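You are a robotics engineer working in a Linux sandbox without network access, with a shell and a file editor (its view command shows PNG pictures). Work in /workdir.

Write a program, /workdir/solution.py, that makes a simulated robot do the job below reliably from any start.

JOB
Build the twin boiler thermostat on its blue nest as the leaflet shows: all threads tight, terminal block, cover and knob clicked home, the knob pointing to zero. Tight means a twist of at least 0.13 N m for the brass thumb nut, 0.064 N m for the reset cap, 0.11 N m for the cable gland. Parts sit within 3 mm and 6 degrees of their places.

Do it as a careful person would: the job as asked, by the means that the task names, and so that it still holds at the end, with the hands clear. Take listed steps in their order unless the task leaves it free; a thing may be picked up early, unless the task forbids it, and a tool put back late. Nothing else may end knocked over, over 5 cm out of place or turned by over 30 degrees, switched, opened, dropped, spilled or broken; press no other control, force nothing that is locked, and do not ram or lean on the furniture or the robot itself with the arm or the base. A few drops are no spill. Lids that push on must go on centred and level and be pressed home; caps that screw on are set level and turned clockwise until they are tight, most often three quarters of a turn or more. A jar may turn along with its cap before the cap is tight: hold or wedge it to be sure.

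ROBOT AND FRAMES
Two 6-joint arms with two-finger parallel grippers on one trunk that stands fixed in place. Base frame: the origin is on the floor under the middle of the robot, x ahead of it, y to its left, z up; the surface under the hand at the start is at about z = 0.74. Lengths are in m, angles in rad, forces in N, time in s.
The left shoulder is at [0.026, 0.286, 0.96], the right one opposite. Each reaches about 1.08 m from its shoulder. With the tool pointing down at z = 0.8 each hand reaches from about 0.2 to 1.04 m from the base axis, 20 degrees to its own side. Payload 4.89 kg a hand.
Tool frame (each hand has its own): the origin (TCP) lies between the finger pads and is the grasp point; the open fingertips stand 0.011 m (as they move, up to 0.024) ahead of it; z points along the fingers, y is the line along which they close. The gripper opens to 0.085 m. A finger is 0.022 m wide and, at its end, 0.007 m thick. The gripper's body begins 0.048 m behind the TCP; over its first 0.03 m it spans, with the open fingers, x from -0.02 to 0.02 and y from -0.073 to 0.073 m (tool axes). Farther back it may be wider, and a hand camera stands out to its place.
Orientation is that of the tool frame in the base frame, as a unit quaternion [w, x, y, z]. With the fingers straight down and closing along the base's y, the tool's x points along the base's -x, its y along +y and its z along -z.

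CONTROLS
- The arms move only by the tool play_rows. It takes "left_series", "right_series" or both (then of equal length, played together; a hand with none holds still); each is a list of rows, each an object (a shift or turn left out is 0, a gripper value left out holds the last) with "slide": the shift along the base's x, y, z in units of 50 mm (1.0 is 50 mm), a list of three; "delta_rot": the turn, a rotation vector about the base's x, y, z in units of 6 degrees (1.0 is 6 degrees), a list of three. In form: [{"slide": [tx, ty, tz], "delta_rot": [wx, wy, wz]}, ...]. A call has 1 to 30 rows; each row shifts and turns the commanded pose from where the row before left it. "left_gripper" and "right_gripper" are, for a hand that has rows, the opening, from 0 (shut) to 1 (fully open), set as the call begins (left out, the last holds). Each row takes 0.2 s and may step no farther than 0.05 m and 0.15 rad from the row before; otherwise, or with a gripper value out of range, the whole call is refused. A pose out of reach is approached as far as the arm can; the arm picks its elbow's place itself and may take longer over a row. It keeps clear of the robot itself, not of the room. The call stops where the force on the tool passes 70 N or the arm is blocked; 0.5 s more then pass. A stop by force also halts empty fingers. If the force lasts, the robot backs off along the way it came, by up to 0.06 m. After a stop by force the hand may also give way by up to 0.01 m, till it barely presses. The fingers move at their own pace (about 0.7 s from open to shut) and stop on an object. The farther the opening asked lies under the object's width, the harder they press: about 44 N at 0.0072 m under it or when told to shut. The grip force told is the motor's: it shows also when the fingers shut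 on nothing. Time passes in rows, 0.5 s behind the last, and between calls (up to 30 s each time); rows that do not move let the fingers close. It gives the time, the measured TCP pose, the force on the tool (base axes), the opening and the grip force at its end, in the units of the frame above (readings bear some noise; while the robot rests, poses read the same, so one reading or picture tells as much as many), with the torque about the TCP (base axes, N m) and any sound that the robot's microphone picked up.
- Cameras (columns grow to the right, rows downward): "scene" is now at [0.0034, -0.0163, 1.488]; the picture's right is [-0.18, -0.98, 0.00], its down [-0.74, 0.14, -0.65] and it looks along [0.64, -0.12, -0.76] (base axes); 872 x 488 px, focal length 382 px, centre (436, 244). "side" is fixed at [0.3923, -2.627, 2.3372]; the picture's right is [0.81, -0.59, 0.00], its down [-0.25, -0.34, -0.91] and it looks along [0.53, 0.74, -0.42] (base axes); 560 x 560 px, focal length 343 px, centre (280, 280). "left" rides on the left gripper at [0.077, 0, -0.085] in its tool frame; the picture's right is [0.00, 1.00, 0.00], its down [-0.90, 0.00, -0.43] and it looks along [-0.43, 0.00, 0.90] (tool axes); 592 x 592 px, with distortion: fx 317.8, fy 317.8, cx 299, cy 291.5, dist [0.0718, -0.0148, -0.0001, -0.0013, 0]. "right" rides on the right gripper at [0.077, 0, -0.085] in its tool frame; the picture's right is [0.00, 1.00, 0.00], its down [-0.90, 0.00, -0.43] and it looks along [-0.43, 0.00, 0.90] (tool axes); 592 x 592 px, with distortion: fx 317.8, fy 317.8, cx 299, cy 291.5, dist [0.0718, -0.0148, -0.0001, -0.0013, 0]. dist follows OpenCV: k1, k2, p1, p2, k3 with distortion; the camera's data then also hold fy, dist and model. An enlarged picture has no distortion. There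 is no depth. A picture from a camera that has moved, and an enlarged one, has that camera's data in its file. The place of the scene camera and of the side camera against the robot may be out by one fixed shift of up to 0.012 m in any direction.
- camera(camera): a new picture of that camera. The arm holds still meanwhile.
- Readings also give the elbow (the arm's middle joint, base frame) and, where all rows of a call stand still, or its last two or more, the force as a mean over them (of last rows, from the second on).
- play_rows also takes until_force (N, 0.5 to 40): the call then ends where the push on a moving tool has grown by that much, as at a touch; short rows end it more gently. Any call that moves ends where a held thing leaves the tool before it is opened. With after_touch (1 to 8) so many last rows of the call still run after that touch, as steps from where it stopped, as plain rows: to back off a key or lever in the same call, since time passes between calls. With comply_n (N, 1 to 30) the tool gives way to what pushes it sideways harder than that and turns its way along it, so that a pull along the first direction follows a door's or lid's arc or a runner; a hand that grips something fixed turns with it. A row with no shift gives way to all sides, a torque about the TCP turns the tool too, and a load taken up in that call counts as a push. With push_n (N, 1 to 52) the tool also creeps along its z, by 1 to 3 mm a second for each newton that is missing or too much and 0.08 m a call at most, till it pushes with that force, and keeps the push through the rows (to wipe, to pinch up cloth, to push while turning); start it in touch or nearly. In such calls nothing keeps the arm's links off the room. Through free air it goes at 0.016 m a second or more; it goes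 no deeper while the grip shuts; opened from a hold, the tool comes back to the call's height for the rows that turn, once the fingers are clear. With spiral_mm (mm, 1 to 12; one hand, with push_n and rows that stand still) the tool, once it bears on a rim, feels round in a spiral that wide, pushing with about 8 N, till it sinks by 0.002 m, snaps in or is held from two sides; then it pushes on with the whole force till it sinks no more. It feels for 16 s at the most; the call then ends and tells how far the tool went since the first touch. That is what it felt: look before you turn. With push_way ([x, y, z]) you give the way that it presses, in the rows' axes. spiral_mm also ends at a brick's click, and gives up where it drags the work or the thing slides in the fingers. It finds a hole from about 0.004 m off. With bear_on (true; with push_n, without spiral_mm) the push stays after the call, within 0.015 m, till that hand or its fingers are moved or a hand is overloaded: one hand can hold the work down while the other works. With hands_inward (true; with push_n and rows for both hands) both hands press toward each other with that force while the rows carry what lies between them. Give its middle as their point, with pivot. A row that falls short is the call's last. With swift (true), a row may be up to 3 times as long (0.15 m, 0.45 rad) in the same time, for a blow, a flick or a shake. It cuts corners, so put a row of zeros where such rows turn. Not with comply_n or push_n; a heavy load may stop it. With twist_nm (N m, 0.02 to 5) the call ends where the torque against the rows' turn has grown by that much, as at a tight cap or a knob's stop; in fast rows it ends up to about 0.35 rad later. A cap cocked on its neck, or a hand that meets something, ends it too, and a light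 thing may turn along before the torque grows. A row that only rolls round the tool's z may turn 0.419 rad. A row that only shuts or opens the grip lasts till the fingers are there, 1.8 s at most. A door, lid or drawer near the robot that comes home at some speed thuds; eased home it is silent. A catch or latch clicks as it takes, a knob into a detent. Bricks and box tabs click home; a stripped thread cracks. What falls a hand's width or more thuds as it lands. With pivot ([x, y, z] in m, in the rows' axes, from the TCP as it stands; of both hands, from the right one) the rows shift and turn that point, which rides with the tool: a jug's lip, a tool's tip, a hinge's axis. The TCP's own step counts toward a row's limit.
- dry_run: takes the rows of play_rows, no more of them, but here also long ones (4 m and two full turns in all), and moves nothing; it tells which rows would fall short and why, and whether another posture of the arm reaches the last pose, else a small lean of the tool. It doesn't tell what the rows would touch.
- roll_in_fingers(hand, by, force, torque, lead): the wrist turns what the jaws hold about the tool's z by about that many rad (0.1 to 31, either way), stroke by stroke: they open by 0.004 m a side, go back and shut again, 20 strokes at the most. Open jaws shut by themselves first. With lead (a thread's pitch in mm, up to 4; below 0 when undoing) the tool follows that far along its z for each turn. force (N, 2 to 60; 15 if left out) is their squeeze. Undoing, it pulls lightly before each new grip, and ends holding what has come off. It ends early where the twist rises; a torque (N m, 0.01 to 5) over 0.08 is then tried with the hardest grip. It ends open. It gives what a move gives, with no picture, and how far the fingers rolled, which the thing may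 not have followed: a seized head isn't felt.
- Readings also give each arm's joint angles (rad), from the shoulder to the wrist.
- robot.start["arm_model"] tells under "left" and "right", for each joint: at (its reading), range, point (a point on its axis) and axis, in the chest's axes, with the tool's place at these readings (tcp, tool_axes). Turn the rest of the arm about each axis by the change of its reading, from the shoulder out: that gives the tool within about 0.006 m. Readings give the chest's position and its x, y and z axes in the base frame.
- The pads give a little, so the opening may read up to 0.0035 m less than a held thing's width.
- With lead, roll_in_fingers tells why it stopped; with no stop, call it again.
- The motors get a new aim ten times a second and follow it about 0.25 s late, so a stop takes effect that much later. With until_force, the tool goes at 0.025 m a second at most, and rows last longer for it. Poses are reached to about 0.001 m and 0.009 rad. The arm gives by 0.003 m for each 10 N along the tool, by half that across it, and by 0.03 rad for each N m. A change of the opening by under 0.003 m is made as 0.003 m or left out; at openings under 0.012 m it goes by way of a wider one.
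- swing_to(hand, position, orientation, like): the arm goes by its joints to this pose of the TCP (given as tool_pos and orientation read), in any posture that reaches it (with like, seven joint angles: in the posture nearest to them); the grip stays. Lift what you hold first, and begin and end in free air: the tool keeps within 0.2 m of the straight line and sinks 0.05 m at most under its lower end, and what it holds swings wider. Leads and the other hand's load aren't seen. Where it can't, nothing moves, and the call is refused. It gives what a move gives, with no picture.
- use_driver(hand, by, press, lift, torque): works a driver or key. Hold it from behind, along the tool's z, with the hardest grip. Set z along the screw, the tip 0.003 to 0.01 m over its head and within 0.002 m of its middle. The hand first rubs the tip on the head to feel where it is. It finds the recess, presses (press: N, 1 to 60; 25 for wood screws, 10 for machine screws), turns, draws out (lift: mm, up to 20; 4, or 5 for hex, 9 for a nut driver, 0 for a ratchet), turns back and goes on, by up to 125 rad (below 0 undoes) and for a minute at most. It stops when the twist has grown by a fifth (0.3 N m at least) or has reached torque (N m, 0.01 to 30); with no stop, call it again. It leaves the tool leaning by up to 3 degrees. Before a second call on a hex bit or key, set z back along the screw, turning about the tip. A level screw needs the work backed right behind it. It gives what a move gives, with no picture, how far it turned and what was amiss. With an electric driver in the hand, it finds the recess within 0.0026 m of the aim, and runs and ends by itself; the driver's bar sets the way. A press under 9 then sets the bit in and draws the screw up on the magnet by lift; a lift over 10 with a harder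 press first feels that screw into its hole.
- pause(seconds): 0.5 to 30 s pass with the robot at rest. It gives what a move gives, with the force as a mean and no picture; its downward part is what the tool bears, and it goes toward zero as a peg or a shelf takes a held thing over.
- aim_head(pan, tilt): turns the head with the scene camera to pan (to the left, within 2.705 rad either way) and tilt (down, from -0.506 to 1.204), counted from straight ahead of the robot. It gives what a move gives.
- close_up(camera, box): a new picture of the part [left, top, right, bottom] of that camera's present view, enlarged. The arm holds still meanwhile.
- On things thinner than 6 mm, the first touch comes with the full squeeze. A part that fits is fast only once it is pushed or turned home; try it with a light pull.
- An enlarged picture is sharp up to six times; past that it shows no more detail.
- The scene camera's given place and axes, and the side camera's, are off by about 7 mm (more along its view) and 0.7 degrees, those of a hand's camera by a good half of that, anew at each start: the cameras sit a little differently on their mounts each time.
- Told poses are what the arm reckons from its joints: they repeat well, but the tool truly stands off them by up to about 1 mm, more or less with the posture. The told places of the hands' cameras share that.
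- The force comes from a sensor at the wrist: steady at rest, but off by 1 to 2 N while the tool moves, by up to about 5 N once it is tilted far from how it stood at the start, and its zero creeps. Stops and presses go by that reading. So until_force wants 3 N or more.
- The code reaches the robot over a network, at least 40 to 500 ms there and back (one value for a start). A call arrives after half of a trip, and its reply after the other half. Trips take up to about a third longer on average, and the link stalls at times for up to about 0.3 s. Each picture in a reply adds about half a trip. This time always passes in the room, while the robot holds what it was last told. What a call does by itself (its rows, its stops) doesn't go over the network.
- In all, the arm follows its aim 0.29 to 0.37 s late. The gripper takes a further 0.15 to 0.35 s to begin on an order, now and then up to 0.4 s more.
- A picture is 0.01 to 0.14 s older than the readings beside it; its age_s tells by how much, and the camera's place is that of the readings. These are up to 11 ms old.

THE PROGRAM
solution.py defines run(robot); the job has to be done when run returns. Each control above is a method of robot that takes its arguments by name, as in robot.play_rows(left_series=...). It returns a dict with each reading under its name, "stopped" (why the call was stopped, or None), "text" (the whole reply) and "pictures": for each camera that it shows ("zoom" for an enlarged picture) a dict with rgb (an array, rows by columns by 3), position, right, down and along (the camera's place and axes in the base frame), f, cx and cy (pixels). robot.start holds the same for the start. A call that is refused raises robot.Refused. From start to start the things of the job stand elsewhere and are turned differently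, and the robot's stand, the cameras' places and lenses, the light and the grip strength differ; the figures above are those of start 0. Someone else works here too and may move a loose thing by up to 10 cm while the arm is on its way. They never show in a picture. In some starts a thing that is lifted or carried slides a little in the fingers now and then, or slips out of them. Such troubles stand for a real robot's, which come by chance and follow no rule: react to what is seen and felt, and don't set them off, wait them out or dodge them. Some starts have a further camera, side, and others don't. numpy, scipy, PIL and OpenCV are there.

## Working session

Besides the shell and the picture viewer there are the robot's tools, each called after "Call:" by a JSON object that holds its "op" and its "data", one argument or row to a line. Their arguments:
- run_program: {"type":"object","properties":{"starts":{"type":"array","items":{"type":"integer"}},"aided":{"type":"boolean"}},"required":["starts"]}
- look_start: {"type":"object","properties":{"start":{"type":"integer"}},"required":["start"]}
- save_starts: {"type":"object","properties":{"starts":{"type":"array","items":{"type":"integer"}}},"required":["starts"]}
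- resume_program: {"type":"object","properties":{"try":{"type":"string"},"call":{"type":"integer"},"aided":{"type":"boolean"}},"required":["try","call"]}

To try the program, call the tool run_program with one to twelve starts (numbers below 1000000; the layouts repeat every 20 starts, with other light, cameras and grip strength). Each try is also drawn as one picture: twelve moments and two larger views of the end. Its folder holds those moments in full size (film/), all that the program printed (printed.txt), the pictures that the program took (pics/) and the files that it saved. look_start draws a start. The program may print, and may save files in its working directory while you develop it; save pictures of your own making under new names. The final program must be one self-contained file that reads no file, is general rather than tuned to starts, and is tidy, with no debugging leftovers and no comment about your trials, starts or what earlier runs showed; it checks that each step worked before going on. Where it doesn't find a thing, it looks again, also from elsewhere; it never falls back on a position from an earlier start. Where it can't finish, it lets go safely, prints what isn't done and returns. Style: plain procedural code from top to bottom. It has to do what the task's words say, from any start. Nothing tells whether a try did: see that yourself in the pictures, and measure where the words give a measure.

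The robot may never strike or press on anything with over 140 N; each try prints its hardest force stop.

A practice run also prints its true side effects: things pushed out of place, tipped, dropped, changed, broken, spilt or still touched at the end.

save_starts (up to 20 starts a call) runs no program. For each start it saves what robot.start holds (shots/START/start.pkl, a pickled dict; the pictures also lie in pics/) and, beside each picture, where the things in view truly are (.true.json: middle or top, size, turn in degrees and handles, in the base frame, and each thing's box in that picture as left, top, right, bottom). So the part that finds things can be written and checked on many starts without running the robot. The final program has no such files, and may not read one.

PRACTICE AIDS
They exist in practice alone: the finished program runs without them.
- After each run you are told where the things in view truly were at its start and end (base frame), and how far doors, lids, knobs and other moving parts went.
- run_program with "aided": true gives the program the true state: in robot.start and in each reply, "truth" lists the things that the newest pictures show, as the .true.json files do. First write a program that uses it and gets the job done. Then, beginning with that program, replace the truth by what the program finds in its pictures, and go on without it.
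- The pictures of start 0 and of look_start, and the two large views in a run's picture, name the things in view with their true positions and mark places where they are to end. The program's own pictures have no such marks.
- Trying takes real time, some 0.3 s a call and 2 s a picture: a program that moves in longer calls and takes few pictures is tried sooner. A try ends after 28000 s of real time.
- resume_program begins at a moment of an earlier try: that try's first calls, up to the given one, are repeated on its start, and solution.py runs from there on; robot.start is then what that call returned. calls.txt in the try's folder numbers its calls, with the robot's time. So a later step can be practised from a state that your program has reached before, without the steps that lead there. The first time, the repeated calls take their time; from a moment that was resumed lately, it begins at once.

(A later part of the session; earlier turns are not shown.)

```bash
cd /workdir && cat src/65_look.py
```

```text
# ---------------------------------------------------------------- keeping track of the parts

OUTLOOKS = {0: [(x, 20) for x in (-400, -150, 100, 350)], 90: [(x, -40) for x in (330, 0, -350)],
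            180: [(x, 20) for x in (-400, -150, 100, 350)]}


def new_part(kind):
    """last: where it was, while its pose is unknown. shunned: grasps that failed. touched: when it was last handled."""
    return SimpleNamespace(kind=kind, pose=None, last=None, seated=False, tumbled=False, shunned=[], pushed=np.zeros(3),
                           misses=0, stuck=0, slides=0, jams=0, presses=0, touched=0.0)


def loose_parts():
    return [part for part in cell.parts if part.pose is not None and not part.seated]


def open_steps():
    """The steps of the leaflet that are still to do: the kind of part and its seat."""
    steps = [(KINDS[name], cell.nest @ ON_NEST @ place) for name, place in STEPS]
    return [(kind, seat) for kind, seat in steps
            if not any(part.seated and part.kind is kind and apart(kind, part.pose, seat) < 5 * MM for part in cell.parts)]


def lose(part):
    """Give up on where a part was thought to be."""
    part.last, part.pose = part.pose, None
    part.misses += 1


def refit(kind, pose, views, reach, spread, others=()):
    """As fit_pose, but a round part keeps its roll."""
    new, score = fit_pose(kind.model, pose, views, reach, spread, others)
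    return (frame(aligning(pose[:3, 2], new[:3, 2]) @ pose[:3, :3], new[:3, 3]) if kind.round else new), score


def settled(kind, pose, others):
    """The pose set exactly on one of the part's sides if it lies that way on the bench, and whether that is a flat face."""
    model, now = kind.model, pose[2, :3]
    side = nearest_side(kind, pose)
    up = np.append(side[0] * unit(now[:2]), side[2]) if kind.round else side
    leeway = min(0.1, 1.2 * MM / model.radius) * (1 + 1.5 * (gap_to(model, pose, others) > 2 * MM))
    if apply(pose, model.corners)[:, 2].min() > cell.table + 1.8 * MM or angle(up, now) > leeway:
        return pose, False
    middle = apply(pose, model.middle)
    pose = on_bench(model, pose[:3, :3] @ aligning(up, now), np.append(middle[:2], cell.table))
    return pose, np.abs(side[2] if kind.round else side).max() > 0.9999


def fitted(part, pose, views, reach):
    """How well the pictures bear out that a part lies about like this, and its pose as refined on them."""
    kind, others = part.kind, obstacles(part)
    pose, flat = settled(kind, pose, others)
    height, tilt = 0.0001 if flat or base_of(part) else 0.001, 0.002 if flat else 0.04
    pose, score = refit(kind, pose, views, reach, [0.003, 0.003, height, tilt, tilt, 0.08], others)
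    likely = (score > 0.6 or colour_score(kind, pose, views, others) > 0.15) and not known_already(kind, pose, others)
    return score * likely, pose


def nudged(part, views):
    """The pose that suits the pictures best, of those that a part has after it was pushed or has rolled a little."""
    model, middle = part.kind.model, frame(pos=apply(part.pose, part.kind.model.middle))
    step, views = np.clip(model.radius / 12, MM, 2 * MM), [unexplained(view, obstacles(part)) for view in views]
    poses = [middle @ at(yaw=k * 1.5 * step / model.radius) @ inverse(middle) @ part.pose for k in range(-10, 11)]
    return ranked(model, poses, views, step, square_of_shifts(0.02, step))[0]


def best_alike(kind, pose, views, others):
    """Of the poses in which a part has this same outline, the one whose details the pictures bear out best."""
    poses = [flipped(kind, pose, np.radians(flip)) for flip in ALIKE.get(kind.name, ())]
    poses = sorted(poses, key=lambda other: -evidence(kind.model, other, views, others))[:3]
    poses = [refit(kind, other, views, 1.4 * MM, [0.002, 0.002, 0.0003, 0.01, 0.01, 0.03], others)[0] for other in poses]
    return max([pose, *poses], key=lambda other: evidence(kind.model, other, views, others) + 6 * (other is pose))


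def relocate(part, views, reach, least, roam=False):
    """Fit a part to new pictures where it was last seen; with roam, also flipped or a little way off. Tells whether it is there."""
    kind, (best, pose) = part.kind, fitted(part, part.pose, views, reach)
    flips = [*kind.flips[1:] * (not kind.round), *[UPSIDE_DOWN] * (part.tumbled and kind.name not in (*REVERSIBLE, *ALIKE))]
    guesses = [flipped(kind, part.pose, flip) for flip in flips if flip.any()] if roam else []
    for guess in guesses + ([nudged(part, views)] if roam and best < 0.62 else []):
        score, other = fitted(part, guess, views, reach)
        if score - 0.07 > best:
            best, pose = score - 0.07, other
    other = best_alike(kind, pose, views, obstacles(part)) if roam and best > 0.25 else pose
    if other is not pose:
        best, pose = fitted(part, other, views, 1.4 * MM)
    if best > least:
        part.pose = pose
    return best > least


def in_sight(part, view):
    """Whether a fair share of a part shows in this picture, past the things around it."""
    shown, whole = (len(sampled_skin(view, part.kind.model, part.pose, others)[0]) for others in (obstacles(part), []))
    return shown > 0.3 * whole


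def outlook(hand, target, distance, heading, slant=32):
    """A viewpoint onto target, with the heading against the nest's x; angles in degrees."""
    heading = np.arctan2(cell.nest[1, 0], cell.nest[0, 0]) + np.radians(heading)
    return good_viewpoint(hand, target, distance, heading, np.radians(slant))


def nearest_hands(place):
    return sorted(SIDE, key=lambda hand: np.linalg.norm(place - arm_base(hand)) - 0.15 * (hand == cell.working))


def bench_pictures():
    """Pictures of the whole bench from three directions, new ones each time, and closer ones of the nest."""
    views, swing, cell.looks = [], (0, 35, -35, 18, -18)[cell.looks % 5], cell.looks + 1
    for hand, (heading, places) in product(SIDE, OUTLOOKS.items()):
        for x, y in places:
            poses = {other: outlook(other, (cell.nest @ at(x + swing, y))[:3, 3], 0.385, heading + swing) for other in SIDE}
            able = [other for other in list(SIDE)[::1 if x < 0 else -1] if poses[other] is not None]
            if able[:1] == [hand] and travel(hand, poses[hand], FULL_GAP):
                views += [hand_picture(hand, column, 206, 158) for column in (158, 434)]
        for model, place in (cell.fixtures['nest'], cell.fixtures['rack']):
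            pose = outlook(hand, apply(place, model.middle), 0.27, heading + swing, 35)
            if pose is not None and travel(hand, pose, FULL_GAP):
                views.append(picture_of(hand, apply(place, model.corners), 0.015))
                break
    return views


def pictures_around(place, radius):
    """Pictures of a part of the bench from three or four directions, new ones each time."""
    views, headings, cell.looks = [], [37 * cell.looks + turned for turned in (0, 90, 180, 270)], cell.looks + 1
    for hand in nearest_hands(place):
        poses = {heading: outlook(hand, place, 0.19 + 0.9 * radius, heading, 32 + 12 * (heading // 90 % 2))
                 for heading in headings if len(views) < 3}
        poses = [(posture(hand, pose[None])[0][0, 5], heading, pose) for heading, pose in poses.items() if pose is not None]
        for _, heading, pose in sorted(poses, key=lambda entry: entry[0]):
            if travel(hand, pose, FULL_GAP):
                views.append(picture_of(hand, [place], 1.1 * radius))
                headings.remove(heading)
    return views


def take_stock(views, low, high, wanted=None):
    """Check the loose parts that these pictures show well, and search a part of the bench for the missing ones."""
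    for part in loose_parts():
        model, others = part.kind.model, obstacles(part)
        near = [view for view in views_of(model, part.pose, views)
                if len(sampled_skin(view, model, part.pose, others)[0]) > 0.2 * min(len(model.skin), 1000)]
        if len(near) > 1 and not relocate(part, near, 3 * MM, 0.33):
            lose(part)
    for part in 2 * cell.parts:
        if part.pose is None and part is not wanted:
            fit = search(part.kind, views, low, high, obstacles())
            if fit:
                part.pose, part.last = fit.pose, None


def likely_poses(part):
    """Where a lost part may well be: in one of its holders, in the seat that is next, or where it was last."""
    return [cell.fixtures[holder][1] @ place for holder, place in part.kind.holders] \
        + [seat for kind, seat in open_steps()[:1] if kind is part.kind] + [part.last] * (part.last is not None)


def look_closer(part, views):
    """Make sure of the pose of a part that was found again, with pictures of its own if it lies on other things."""
    kind, others = part.kind, obstacles(part)
    if apply(part.pose, kind.model.corners)[:, 2].min() > cell.table + 0.02:
        views = pictures_around(apply(part.pose, kind.model.middle), max(kind.model.radius, 0.05))
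        fit = judged(kind, part.pose, views, others, 5 * MM)
        part.pose = fit.pose if fit.score and fit.edges > 0.33 else part.pose
    part.pose = settled(kind, best_alike(kind, part.pose, views_of(kind.model, part.pose, views, 4), others), others)[0]


def look_for(part):
    """Look again for a part, however it lies: around where it was last, then over the whole bench."""
    kind, fits = part.kind, []
    for doubt, radius in zip((0, 0.04, 0.08), (0.13, 0.24, None) if part.last is not None and part.misses < 4 else (None,)):
        if radius:
            middle = apply(inverse(cell.nest) @ part.last, kind.model.middle)[:2]
            views = pictures_around(apply(cell.nest, [*middle, 0.07 if np.all(np.abs(middle) < (0.14, 0.08)) else 0.02]), radius)
            low, high = np.maximum(middle - radius, WHOLE_BENCH[0]), np.minimum(middle + radius, WHOLE_BENCH[1])
        else:
            views, (low, high) = bench_pictures(), WHOLE_BENCH
        take_stock(views, low, high, part)
        for pose in likely_poses(part):
            fit = len(views_of(kind.model, pose, views)) > 1 and judged(kind, pose, views, obstacles(), 4 * MM, np.inf)
            fits += [(fit.score - doubt, fit, views)] if fit and fit.score and fit.edges > 0.42 else []
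        for anyhow in (False, True):
            if not any(fit.edges > 0.62 for _, fit, _ in fits) or part.tumbled:
                fit = search(kind, views, low, high, obstacles(), anyhow)
                fits += [(fit.score - doubt - (0.05 if part.tumbled else 0.12) * anyhow, fit, views)] if fit else []
        if any(fit.edges > 0.47 or fit.score > 0.75 for _, fit, _ in fits):
            break
    part.last = None
    if fits:
        _, fit, views = max(fits, key=lambda entry: entry[0])
        part.pose = fit.pose
        look_closer(part, views)


def sight_nest():
    """Find the nest roughly with the head's camera, then with a hand's. Gives the head's picture, or None."""
    for pan in (None, 0, 0.5, -0.5):
        if pan is not None:
            travel('left', park_pose('left'))
            order('aim_head', pan=pan, tilt=0.85)
            order('camera', camera='scene')
        scene = make_view(cell.reading['pictures']['scene'], 'scene')
        nest = find_nest(scene)
        if nest is None:
            continue
        set_nest(nest)
        for hand, heading in product(nearest_hands(nest[:3, 3]), (90, 45, 135)):
            pose = outlook(hand, nest[:3, 3], 0.45, heading)
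            seen = find_nest(hand_picture(hand, 296, 200, 200)) if pose is not None and travel(hand, pose, FULL_GAP) else None
            if seen is not None and angle(seen[:3, 0], nest[:3, 0]) < 0.3 and np.linalg.norm((seen - nest)[:3, 3]) < 0.08:
                set_nest(seen)
                return scene
    return None


def survey_bench():
    """Find the nest, calibrate the hands' cameras on it, and find the leaflet and the parts. Tells whether that worked."""
    scene, views = sight_nest(), []
    if scene is None:
        return False
    for _ in range(3):
        views += bench_pictures()
        nests, bends, scores = zip(*[calibrate(hand, [view for view in views if view.camera == hand]) for hand in SIDE])
        if min(scores) > 0.35:
            break
    else:
        return False
    mean = (nests[0] + nests[1]) / 2
    set_nest(frame(turn(UP * np.arctan2(mean[1, 0], mean[0, 0])), (*mean[:2, 3], cell.table)))
    for hand, seen, bend in zip(SIDE, nests, bends):
        cell.bend[hand], cell.offset[hand] = bend, cell.nest[:3, 3] - seen[:3, 3]
        cell.drift[hand] = cell.drift[hand] + cell.offset[hand]
        own = [view for view in views if view.camera == hand]
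        for view in own:
            view.told = shifted(view.told, cell.offset[hand])
        balance(hand, own)
    cell.walls = [(LEAFLET, find_leaflet([*views, scene])), (BACK_PANEL, cell.nest)]
    cell.parts = [new_part(kind) for kind in KINDS.values() for name, _ in STEPS if name == kind.name]
    take_stock(views, *WHOLE_BENCH)
    return True
```

```bash
cd /workdir && cat src/70_handle.py
```

```text
# ---------------------------------------------------------------- taking a part


def part_picture(hand, kind, pose, margin=6 * MM):
    return picture_of(hand, apply(pose, kind.model.corners), margin)


def picture_in_hand(part):
    """A picture of the held part, as taken in the frame of the tool."""
    view = part_picture(part.hand, part.kind, tool(part.hand) @ part.in_hand)
    return SimpleNamespace(**{**vars(view), 'told': CAMERA_MOUNT, 'blockers': [(view.blockers[0][0], np.eye(4))]})


def traced(part, view, others):
    """The held part's model with the edges that face this camera, and with those that the picture shows on it as well."""
    model, local = part.kind.model, inverse(eye_pose(view)) @ part.in_hand
    eye, tensor = inverse(local)[:3, 3], gradients(view.rgb, 1.5)
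    own, skin = facing_edges(model, eye), model.skin[dot(model.normals, eye - model.skin) > 0]
    own = own[unblocked(view, model, part.in_hand, model.points[own], [])]
    samples = apply(local, skin[unblocked(view, model, part.in_hand, skin, others)])
    if min(len(samples), len(own)) < 20:
        return model
    strength = np.sqrt(tensor[..., 2])
    rows, columns = np.nonzero(strength > 10)
    slope = np.arctan2(tensor[rows, columns, 1], tensor[rows, columns, 0]) / 2
    uv, normals = np.column_stack([columns, rows]), np.column_stack([np.cos(slope), np.sin(slope)])
    beside = [strength[tuple(np.clip(np.round(uv + side * normals), 0, len(strength) - 1).astype(int).T[::-1])] for side in (-1, 1)]
    distance, nearest = cKDTree(pixels(view, samples)).query(uv)
    depth = samples[nearest, 2:]
    points, lengths = apply(inverse(local), np.column_stack([(uv - view.centre) / view.f, np.ones(len(uv))]) * depth), depth[:, 0] / view.f
    keep = np.flatnonzero((strength[rows, columns] >= np.maximum(*beside)) & (distance * lengths < 0.9 * model.step)
                          & (np.abs(apply(part.in_hand, points)[:, 1]) < (part.width / 2 - 1) * MM))
    stride = len(keep) // 600 + 1
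    keep = keep[::stride]
    points = np.concatenate([model.points[own], points[keep]])
    return SimpleNamespace(**{
        **vars(model), 'points': points, 'faces': np.tile(unit(eye - points)[:, None], (1, 2, 1)), 'sharp': np.ones(len(points), bool),
        'tangents': np.concatenate([model.tangents[own], np.cross(UP, normals[keep] @ np.eye(2, 3)) @ local[:3, :3]]),
        'weights': np.concatenate([model.weights[own], stride * lengths[keep] / model.step]), 'radii': 0 * model.radii, 'templates': {}})


def holding(part):
    return -4 < finger_gap(part.hand) - part.width < 1.5


def slid_poses(part, view, pads, sideways):
    """The held part's pose as it was, and those that the picture suggests if it has sunk along the z of pads or swung about its y."""
    arm = np.linalg.norm(apply(part.in_hand, part.kind.model.corners) - pads[:3, 3], axis=1).max()
    pitches, chosen = 8 * np.sinh(np.arange(-14, 15) / 8) * np.clip(MM / arm, 0.012, 0.04), [part.in_hand]
    poses = [pads @ frame(turn([0, pitch, 0]), (side * MM, 0, fall * MM)) @ inverse(pads) @ part.in_hand
             for pitch in pitches for fall in range(-4, 9) for side in range(-sideways, sideways + 1)]
    for pose in ranked(part.trace, poses, [view], 0.7 * MM)[:60]:
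        if len(chosen) < 4 and all(apart(part.kind, pose, other) > 1.2 * MM for other in chosen):
            chosen.append(pose)
    return chosen


def look_in_hand(part):
    """Measure where the held part now sits between the fingers. Tells whether it was found there."""
    if not holding(part):
        return False
    view, fits = picture_in_hand(part), []
    pads = frame(aligning(UP, -(view.tool[2, :3] + part.traced_at[2, :3]) * [1, 0, 1]), (0, 0, (fingertip(part.width) - 3) * MM))
    sideways = min(round(3 * angle(view.tool[2, :3], part.traced_at[2, :3])), 2)
    spread = [(0.15 + 0.3 * sideways) * MM, 0.4 * MM, MM, 0.01, 0.03, 0.01]
    for pose in slid_poses(part, view, pads, sideways):
        motion, score = fit_group([(part.trace, pose)], pads, [view], (1.4 if fits else 0.7) * MM, spread)
        change = inverse(pads) @ motion @ pose @ inverse(part.in_hand) @ pads
        unlikely = np.abs(change[:3, 3]) @ [14, 4, 4] + 0.25 * abs(change[0, 2])
        fits.append(((0.92 if fits else 1) * score - unlikely, score, motion @ pose))
    _, score, pose = max(fits, key=lambda fit: fit[0])
    if score > 0.28 and apart(part.kind, pose, part.in_hand) > 0.6 * MM:
        part.in_hand = pose
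        part.trace, part.traced_at = traced(part, view, []), view.tool
    return score > 0.28


def feel_to(hand, goal, force=6.0, step=0.005):
    """Go straight to goal unless something is met. Tells whether nothing was."""
    return move(hand, goal, step, until_force=force)


def withdraw(hand, way, distance, first=0.0):
    """Back a hand away, slowly at first unless a longer first step is given."""
    start = tool(hand)
    steps = np.concatenate([[0.003, 0.008, 0.017], np.arange(0.03, distance, 0.02), [distance]])
    return play(hand, [shifted(start, way * k) for k in steps[(steps >= first) & (steps <= distance)]])


def least_score(part):
    """How well a picture has to bear out a part that is to be gripped: the more often it was found again, the less."""
    return max(0.45 - 0.1 * part.misses, 0.25)


def close_in(part, plan, grip, views):
    """Bring the open fingers around a part, with a last look on the way, and close them. Tells whether they hold it."""
    hand, back, before = plan.hand, -plan.take[:3, 2], part.pose
    if not move(hand, shifted(before @ grip, back * 0.05), 0.025) or not feel_to(hand, shifted(before @ grip, back * 0.015)):
        return False
    last = part_picture(hand, part.kind, part.pose)
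    if in_sight(part, last) and not all(relocate(part, some, 1.4 * MM, 0.73 * least_score(part)) for some in ([last], [*views, last])):
        return False
    if not feel_to(hand, part.pose @ grip, step=0.004):
        return False
    set_gap(hand, 0)
    return holding(part)


def take(part, plan):
    """Look at a part, grip it as planned and lift it. Tells whether it is in the hand."""
    kind, hand, gap, back = part.kind, plan.hand, plan.gap, -plan.take[:3, 2]
    grip, planned, part.hand, part.width = inverse(part.pose) @ plan.take, part.pose, hand, plan.width
    entry = clear_pose(hand, plan.take, back, gap, 0.06)
    if entry is None or not travel(hand, entry, gap):
        part.shunned.append((hand, plan.take))
        return False
    views = [part_picture(hand, kind, part.pose, 10 * MM)]
    if (in_sight(part, views[0]) or not part.misses) and not relocate(part, views, 3 * MM, least_score(part), roam=True):
        part.shunned += [(hand, plan.take)] * (part.misses > 1)
        lose(part)
        return False
    if apart(kind, planned, part.pose) > 3 * MM:
        return False
    if not close_in(part, plan, grip, views):
        set_gap(hand, gap)
        withdraw(hand, back, max((entry - tool(hand))[:3, 3] @ back, 0.02))
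        part.shunned.append((hand, plan.take))
        lose(part)
        return False
    cell.held, part.in_hand = part, inverse(tool(hand)) @ part.pose
    part.shunned, part.misses, part.stuck, part.touched = [], 0, 0, cell.reading['t']
    view = picture_in_hand(part)
    others = [(model, inverse(view.tool) @ pose) for model, pose in obstacles()]
    part.in_hand, _ = refit(kind, part.in_hand, [view], 2.5 * MM, [0.0005, 0.002, 0.0002, 0.01, 0.01, 0.05], others)
    part.trace = traced(part, view, others)
    part.traced_at, part.gripped = view.tool, part.in_hand
    return withdraw(hand, plan.way, 0.07 if plan.way[2] > 0.99 else 0.12)


def push_clear(part):
    """Push a part along the bench, out of a place where it can't be gripped."""
    plan = plan_push(part, obstacles(part))
    if plan and travel(plan.hand, plan.entry, 0):
        if feel_to(plan.hand, plan.start):
            feel_to(plan.hand, shifted(plan.start, plan.shift), 10)
            part.pose, part.pushed = shifted(part.pose, plan.shift), plan.shift
        withdraw(plan.hand, -plan.start[:3, 2], np.linalg.norm((plan.entry - plan.start)[:3, 3]))


# ---------------------------------------------------------------- making a part fast

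ROLL_LIMIT = 2.85


def wrist_roll(hand):
    return posture(hand, tool(hand)[None])[0][0, 5]


def wrist_twist(hand):
    """The torque against a clockwise turn about the tool's z."""
    return -tool(hand)[:3, 2] @ cell.reading[hand + '_wrist_torque']


def spin(hand, by, rest=0, **options):
    """Roll the tool about its z, then let it rest for so many rows. Gives the turns that it made."""
    start, before, count = tool(hand), wrist_roll(hand), int(abs(by) / 0.41) + 1
    play(hand, [start @ at(yaw=by * min(k + 1, count) / count) for k in range(count + rest)], **options)
    return (wrist_roll(hand) - before) / (2 * np.pi)


def regrip(part, roll, place):
    """Open the fingers, roll them round the part and grip it again with the tool at place. Gives the twist while open."""
    hand = part.hand
    set_gap(hand, part.width + 5.5)
    spin(hand, roll - wrist_roll(hand))
    idle = wrist_twist(hand)
    play(hand, [frame(tool(hand)[:3, :3], place)] * 3, part.width - 8)
    return idle


def tighten(part, place, least):
    """Turn the part on in small steps until the twist is well over least, unless it turns freely. Gives the highest twist."""
    idle, highest = regrip(part, min(wrist_roll(part.hand), 1.0), place), 0.0
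    for step in range(26):
        spin(part.hand, 0.06, rest=2)
        highest = max(highest, wrist_twist(part.hand) - idle)
        if highest > least + 0.045 or step > 7 and highest < 0.05:
            break
    return highest


def screw_down(part):
    """Turn the held part down its thread, stroke by stroke, and tighten it. If that fails, take it off again and say so."""
    hand, (turns, pitch, least) = part.hand, THREADS[part.kind.name]
    start, turned = tool(hand)[:3, 3], 0.0
    for _ in range(2 * turns + 2):
        turned += spin(hand, ROLL_LIMIT - wrist_roll(hand), twist_nm=0.09)
        place = start - min(turned, turns) * pitch * MM * UP
        if cell.reading['stopped'] or turned > turns:
            highest = tighten(part, place - 1.5 * MM * UP * (part.kind.name == 'nut'), least)
            if highest > 0.6 * least and turned > 0.6 * turns:
                highest = highest if highest > 1.1 * least else tighten(part, place - 2.5 * MM * UP, least)
                cell.doubts += [f'a {part.kind.name} took a twist of only {highest:.3f} N m'] * int(highest < least)
                return True
            if highest > least:
                break
        regrip(part, -ROLL_LIMIT, place)
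        if not holding(part):
            return False
    order('roll_in_fingers', hand=hand, by=-min(2 * np.pi * (turned + 1), 31), force=40, lead=-pitch)
    set_gap(hand, 0)
    return False


def clicked():
    return any('snap' in sound or 'click' in sound for sound in cell.sounds)


def press_on(part, place):
    """Press on top of a part that is not held, with the fingers shut."""
    hand, top = part.hand, part.pose[2, 3] + (71.2 * MM if part.kind.name == 'cover' else part.kind.model.high[2])
    touch = frame(tool(hand)[:3, :3], (*place[:2], top + fingertip(0) * MM))
    if travel(hand, shifted(touch, 0.03 * UP), 0) and not feel_to(hand, shifted(touch, -0.004 * UP), step=0.004):
        play(hand, [tool(hand)] * 12, push_n=50)
    withdraw(hand, UP, 0.07, 0.03)


# ---------------------------------------------------------------- putting a part down


def base_picture(hand, part, wanted):
    """A picture of what lies around the place where a part is wanted."""
    reach = 0.8 * min(part.kind.model.radius + 0.04, 0.1)
    corners = reach * np.array(list(product((-1, 1), (-1, 1), (0,)))) @ cell.nest[:3, :3].T
    return picture_of(hand, apply(wanted, part.kind.model.middle) + corners, 0.01)


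def lookout(part, wanted, things):
    """A pose above the place where the held part is wanted from which the camera sees past the part."""
    points = points_near(things, wanted[:3, 3], part.kind.model.radius + 0.03)[::20]
    for side in (0, 0.05, -0.05, 0.09, -0.09, 0.13, -0.13, 0):
        pose = clear_pose(part.hand, wanted @ inverse(part.in_hand) @ frame(pos=(0, side, 0)), UP, part.width)
        if pose is not None:
            back = inverse(pose @ part.in_hand)
            if not len(points) or hidden(part.kind.model, apply(back, points), apply(back @ pose, CAMERA_MOUNT[:3, 3])).mean() < 0.3:
                break
    return pose


def hover_height(model, pose, things):
    """How far above this pose a part is still 5 mm from the things that it goes onto."""
    points = points_near(things, apply(pose, model.middle), model.radius + 0.1)
    for height in np.arange(0.1, 0.008, -0.001):
        if clearance(model, apply(inverse(shifted(pose, height * UP)), points), 6 * MM).min(initial=1) < 5 * MM:
            return height + MM
    return 0.008


def sits_askew(part, plan):
    """Whether the held part has slid so far between the fingers that it is better gripped anew than put as planned."""
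    goal, swung = plan.wanted @ inverse(part.in_hand), angle(part.in_hand[:3, 2], part.gripped[:3, 2])
    slide, points = apart(part.kind, part.in_hand, part.gripped), points_near(obstacles(), goal[:3, 3], 0.2)
    if not plan.target.base or slide < MM or part.slides > 2:
        return False
    if plan.target.seat and (part.kind.name in THREADS or part.kind.name in CLICKS):
        return slide > 1.5 * MM or swung > 0.04
    return swung > 0.11 or room_for_gripper(goal[None], part.width + 6, part.width + 3, points)[0] < 0.3


def bring(part, plan):
    """Carry the held part to just above its place and line it up. Gives the pose that it is to have there, or None."""
    hand, wanted, things = part.hand, plan.wanted, base_things(plan.target.base)
    pose = lookout(part, wanted, things)
    if pose is None or not travel(hand, pose):
        return None
    views, height = [], hover_height(part.kind.model, wanted, things)
    for closer in (True, False):
        if not look_in_hand(part):
            return None
        if sits_askew(part, plan):
            part.slides += 1
            return None
        if things:
            views.append(base_picture(hand, part, wanted))
            motion, score = fit_group(things, frame(pos=plan.wanted[:3, 3]), views, 2.5 * MM, [0.002, 0.002, 0.0001, 0.0005, 0.0005, 0.01])
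            wanted = motion @ plan.wanted
            if plan.target.seat and score < 0.2:
                return None
        goal = shifted(wanted @ inverse(part.in_hand), height * UP)
        if closer and not (travel(hand, shifted(goal, 0.015 * UP)) and feel_to(hand, goal)):
            return None
    return wanted if move(hand, goal) else None


def height_over(part, wanted):
    return (tool(part.hand)[2, 3] - (wanted @ inverse(part.in_hand))[2, 3]) / MM


def insert(part, wanted, plan):
    """Let the held part down into its place, feeling for the way in if it catches. Tells whether it went in."""
    hand, name = part.hand, part.kind.name if plan.target.seat else None
    proud = THREADS[name][0] * THREADS[name][1] if name in THREADS else CLICKS.get(name, 0)
    caught, jammed = (1.7, 5) if name in THREADS else (1.3, 1.6) if name == 'bezel' else (2.2, 2.5)
    feel_to(hand, shifted(wanted @ inverse(part.in_hand), -(0.007 + plan.target.drop) * UP), 8 if plan.target.base else 4, 0.0035)
    if not plan.target.base or not holding(part):
        return holding(part) and height_over(part, wanted) < 6
    if height_over(part, wanted) > proud + caught or name and part.jams:
        play(hand, [tool(hand)] * 3, push_n=10, spiral_mm=4, push_way=[0, 0, -1])
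    in_line = np.linalg.norm((tool(hand) @ part.in_hand - wanted)[:2, 3]) < 5 * MM
    low_enough = -4 - plan.target.drop / MM < height_over(part, wanted) < proud + jammed
    return holding(part) and (in_line and low_enough or name in CLICKS and clicked())


def let_go(part):
    """Open the fingers and draw them away from the part."""
    hand, pressing = part.hand, abs(cell.reading[part.hand + '_ft_force'][2]) > 6
    part.pose, cell.held = tool(hand) @ part.in_hand, None
    set_gap(hand, part.width + 6)
    withdraw(hand, -tool(hand)[:3, 2], 0.07, 0.03 if pressing else 0)


def stayed(part, wanted, exactly):
    """Look whether a part that was let go lies where it was wanted: exactly, or else thereabouts."""
    for again in (False, True):
        part.pose = wanted
        views = pictures_around(apply(wanted, part.kind.model.middle), max(part.kind.model.radius, 0.05)) if again \
            else [part_picture(part.hand, part.kind, wanted, (10 if exactly else 20) * MM)]
        if relocate(part, views, 3 * MM, 0.33 if again and exactly else 0.45, roam=not exactly) \
                and not (exactly and apart(part.kind, part.pose, wanted) > (3 + again) * MM):
            return True
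    return False


def put(part, plan):
    """Set the held part down as planned, make it fast if this is its seat, and look whether it stayed there."""
    hand, name = part.hand, part.kind.name if plan.target.seat else None
    for _ in range(2):
        wanted, cell.sounds = bring(part, plan), []
        if wanted is None:
            return False
        if insert(part, wanted, plan):
            break
        part.jams += plan.target.seat
        withdraw(hand, UP, 0.03 + max(part.kind.model.high[2], 0.01))
    else:
        return False
    if name in THREADS and not screw_down(part):
        part.jams += 1
        withdraw(hand, UP, 0.05)
        return False
    if name in CLICKS:
        play(hand, [tool(hand)] * 10, push_n=35)
    let_go(part)
    if name in CLICKS and not clicked():
        press_on(part, apply(wanted, [-12 * MM * (name == 'cover'), 0, 0]))
    fast = name in THREADS or name in CLICKS and clicked()
    if not stayed(part, plan.target.fall @ shifted(wanted, -plan.target.drop * UP), plan.target.base is not None):
        if not fast:
            part.tumbled = True
            lose(part)
            return False
        cell.doubts.append(f'the {name} is fast, but was not seen in its place')
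    if name in CLICKS and not fast:
        part.presses += 1
        if part.presses < 3:
            return False
        cell.doubts.append(f'the {name} was not heard to click')
    if plan.target.seat:
        part.pose, part.seated = plan.wanted, True
    return True


def set_aside(part):
    """Free the hand of a part that could not be put where it was wanted, or note that it has fallen."""
    hand = part.hand
    set_gap(hand, 0)
    plan = holding(part) and plan_for_held(part, obstacles())
    if plan:
        put(part, plan)
    if cell.held is None:
        return
    if finger_gap(hand) > 2:
        for spot in free_spots(obstacles()):
            goal = frame(tool(hand)[:3, :3], spot)
            above = clear_pose(hand, goal, UP, part.width)
            if above is not None and travel(hand, above):
                feel_to(hand, goal, 5)
                break
    let_go(part)
    part.tumbled = True
    lose(part)
```

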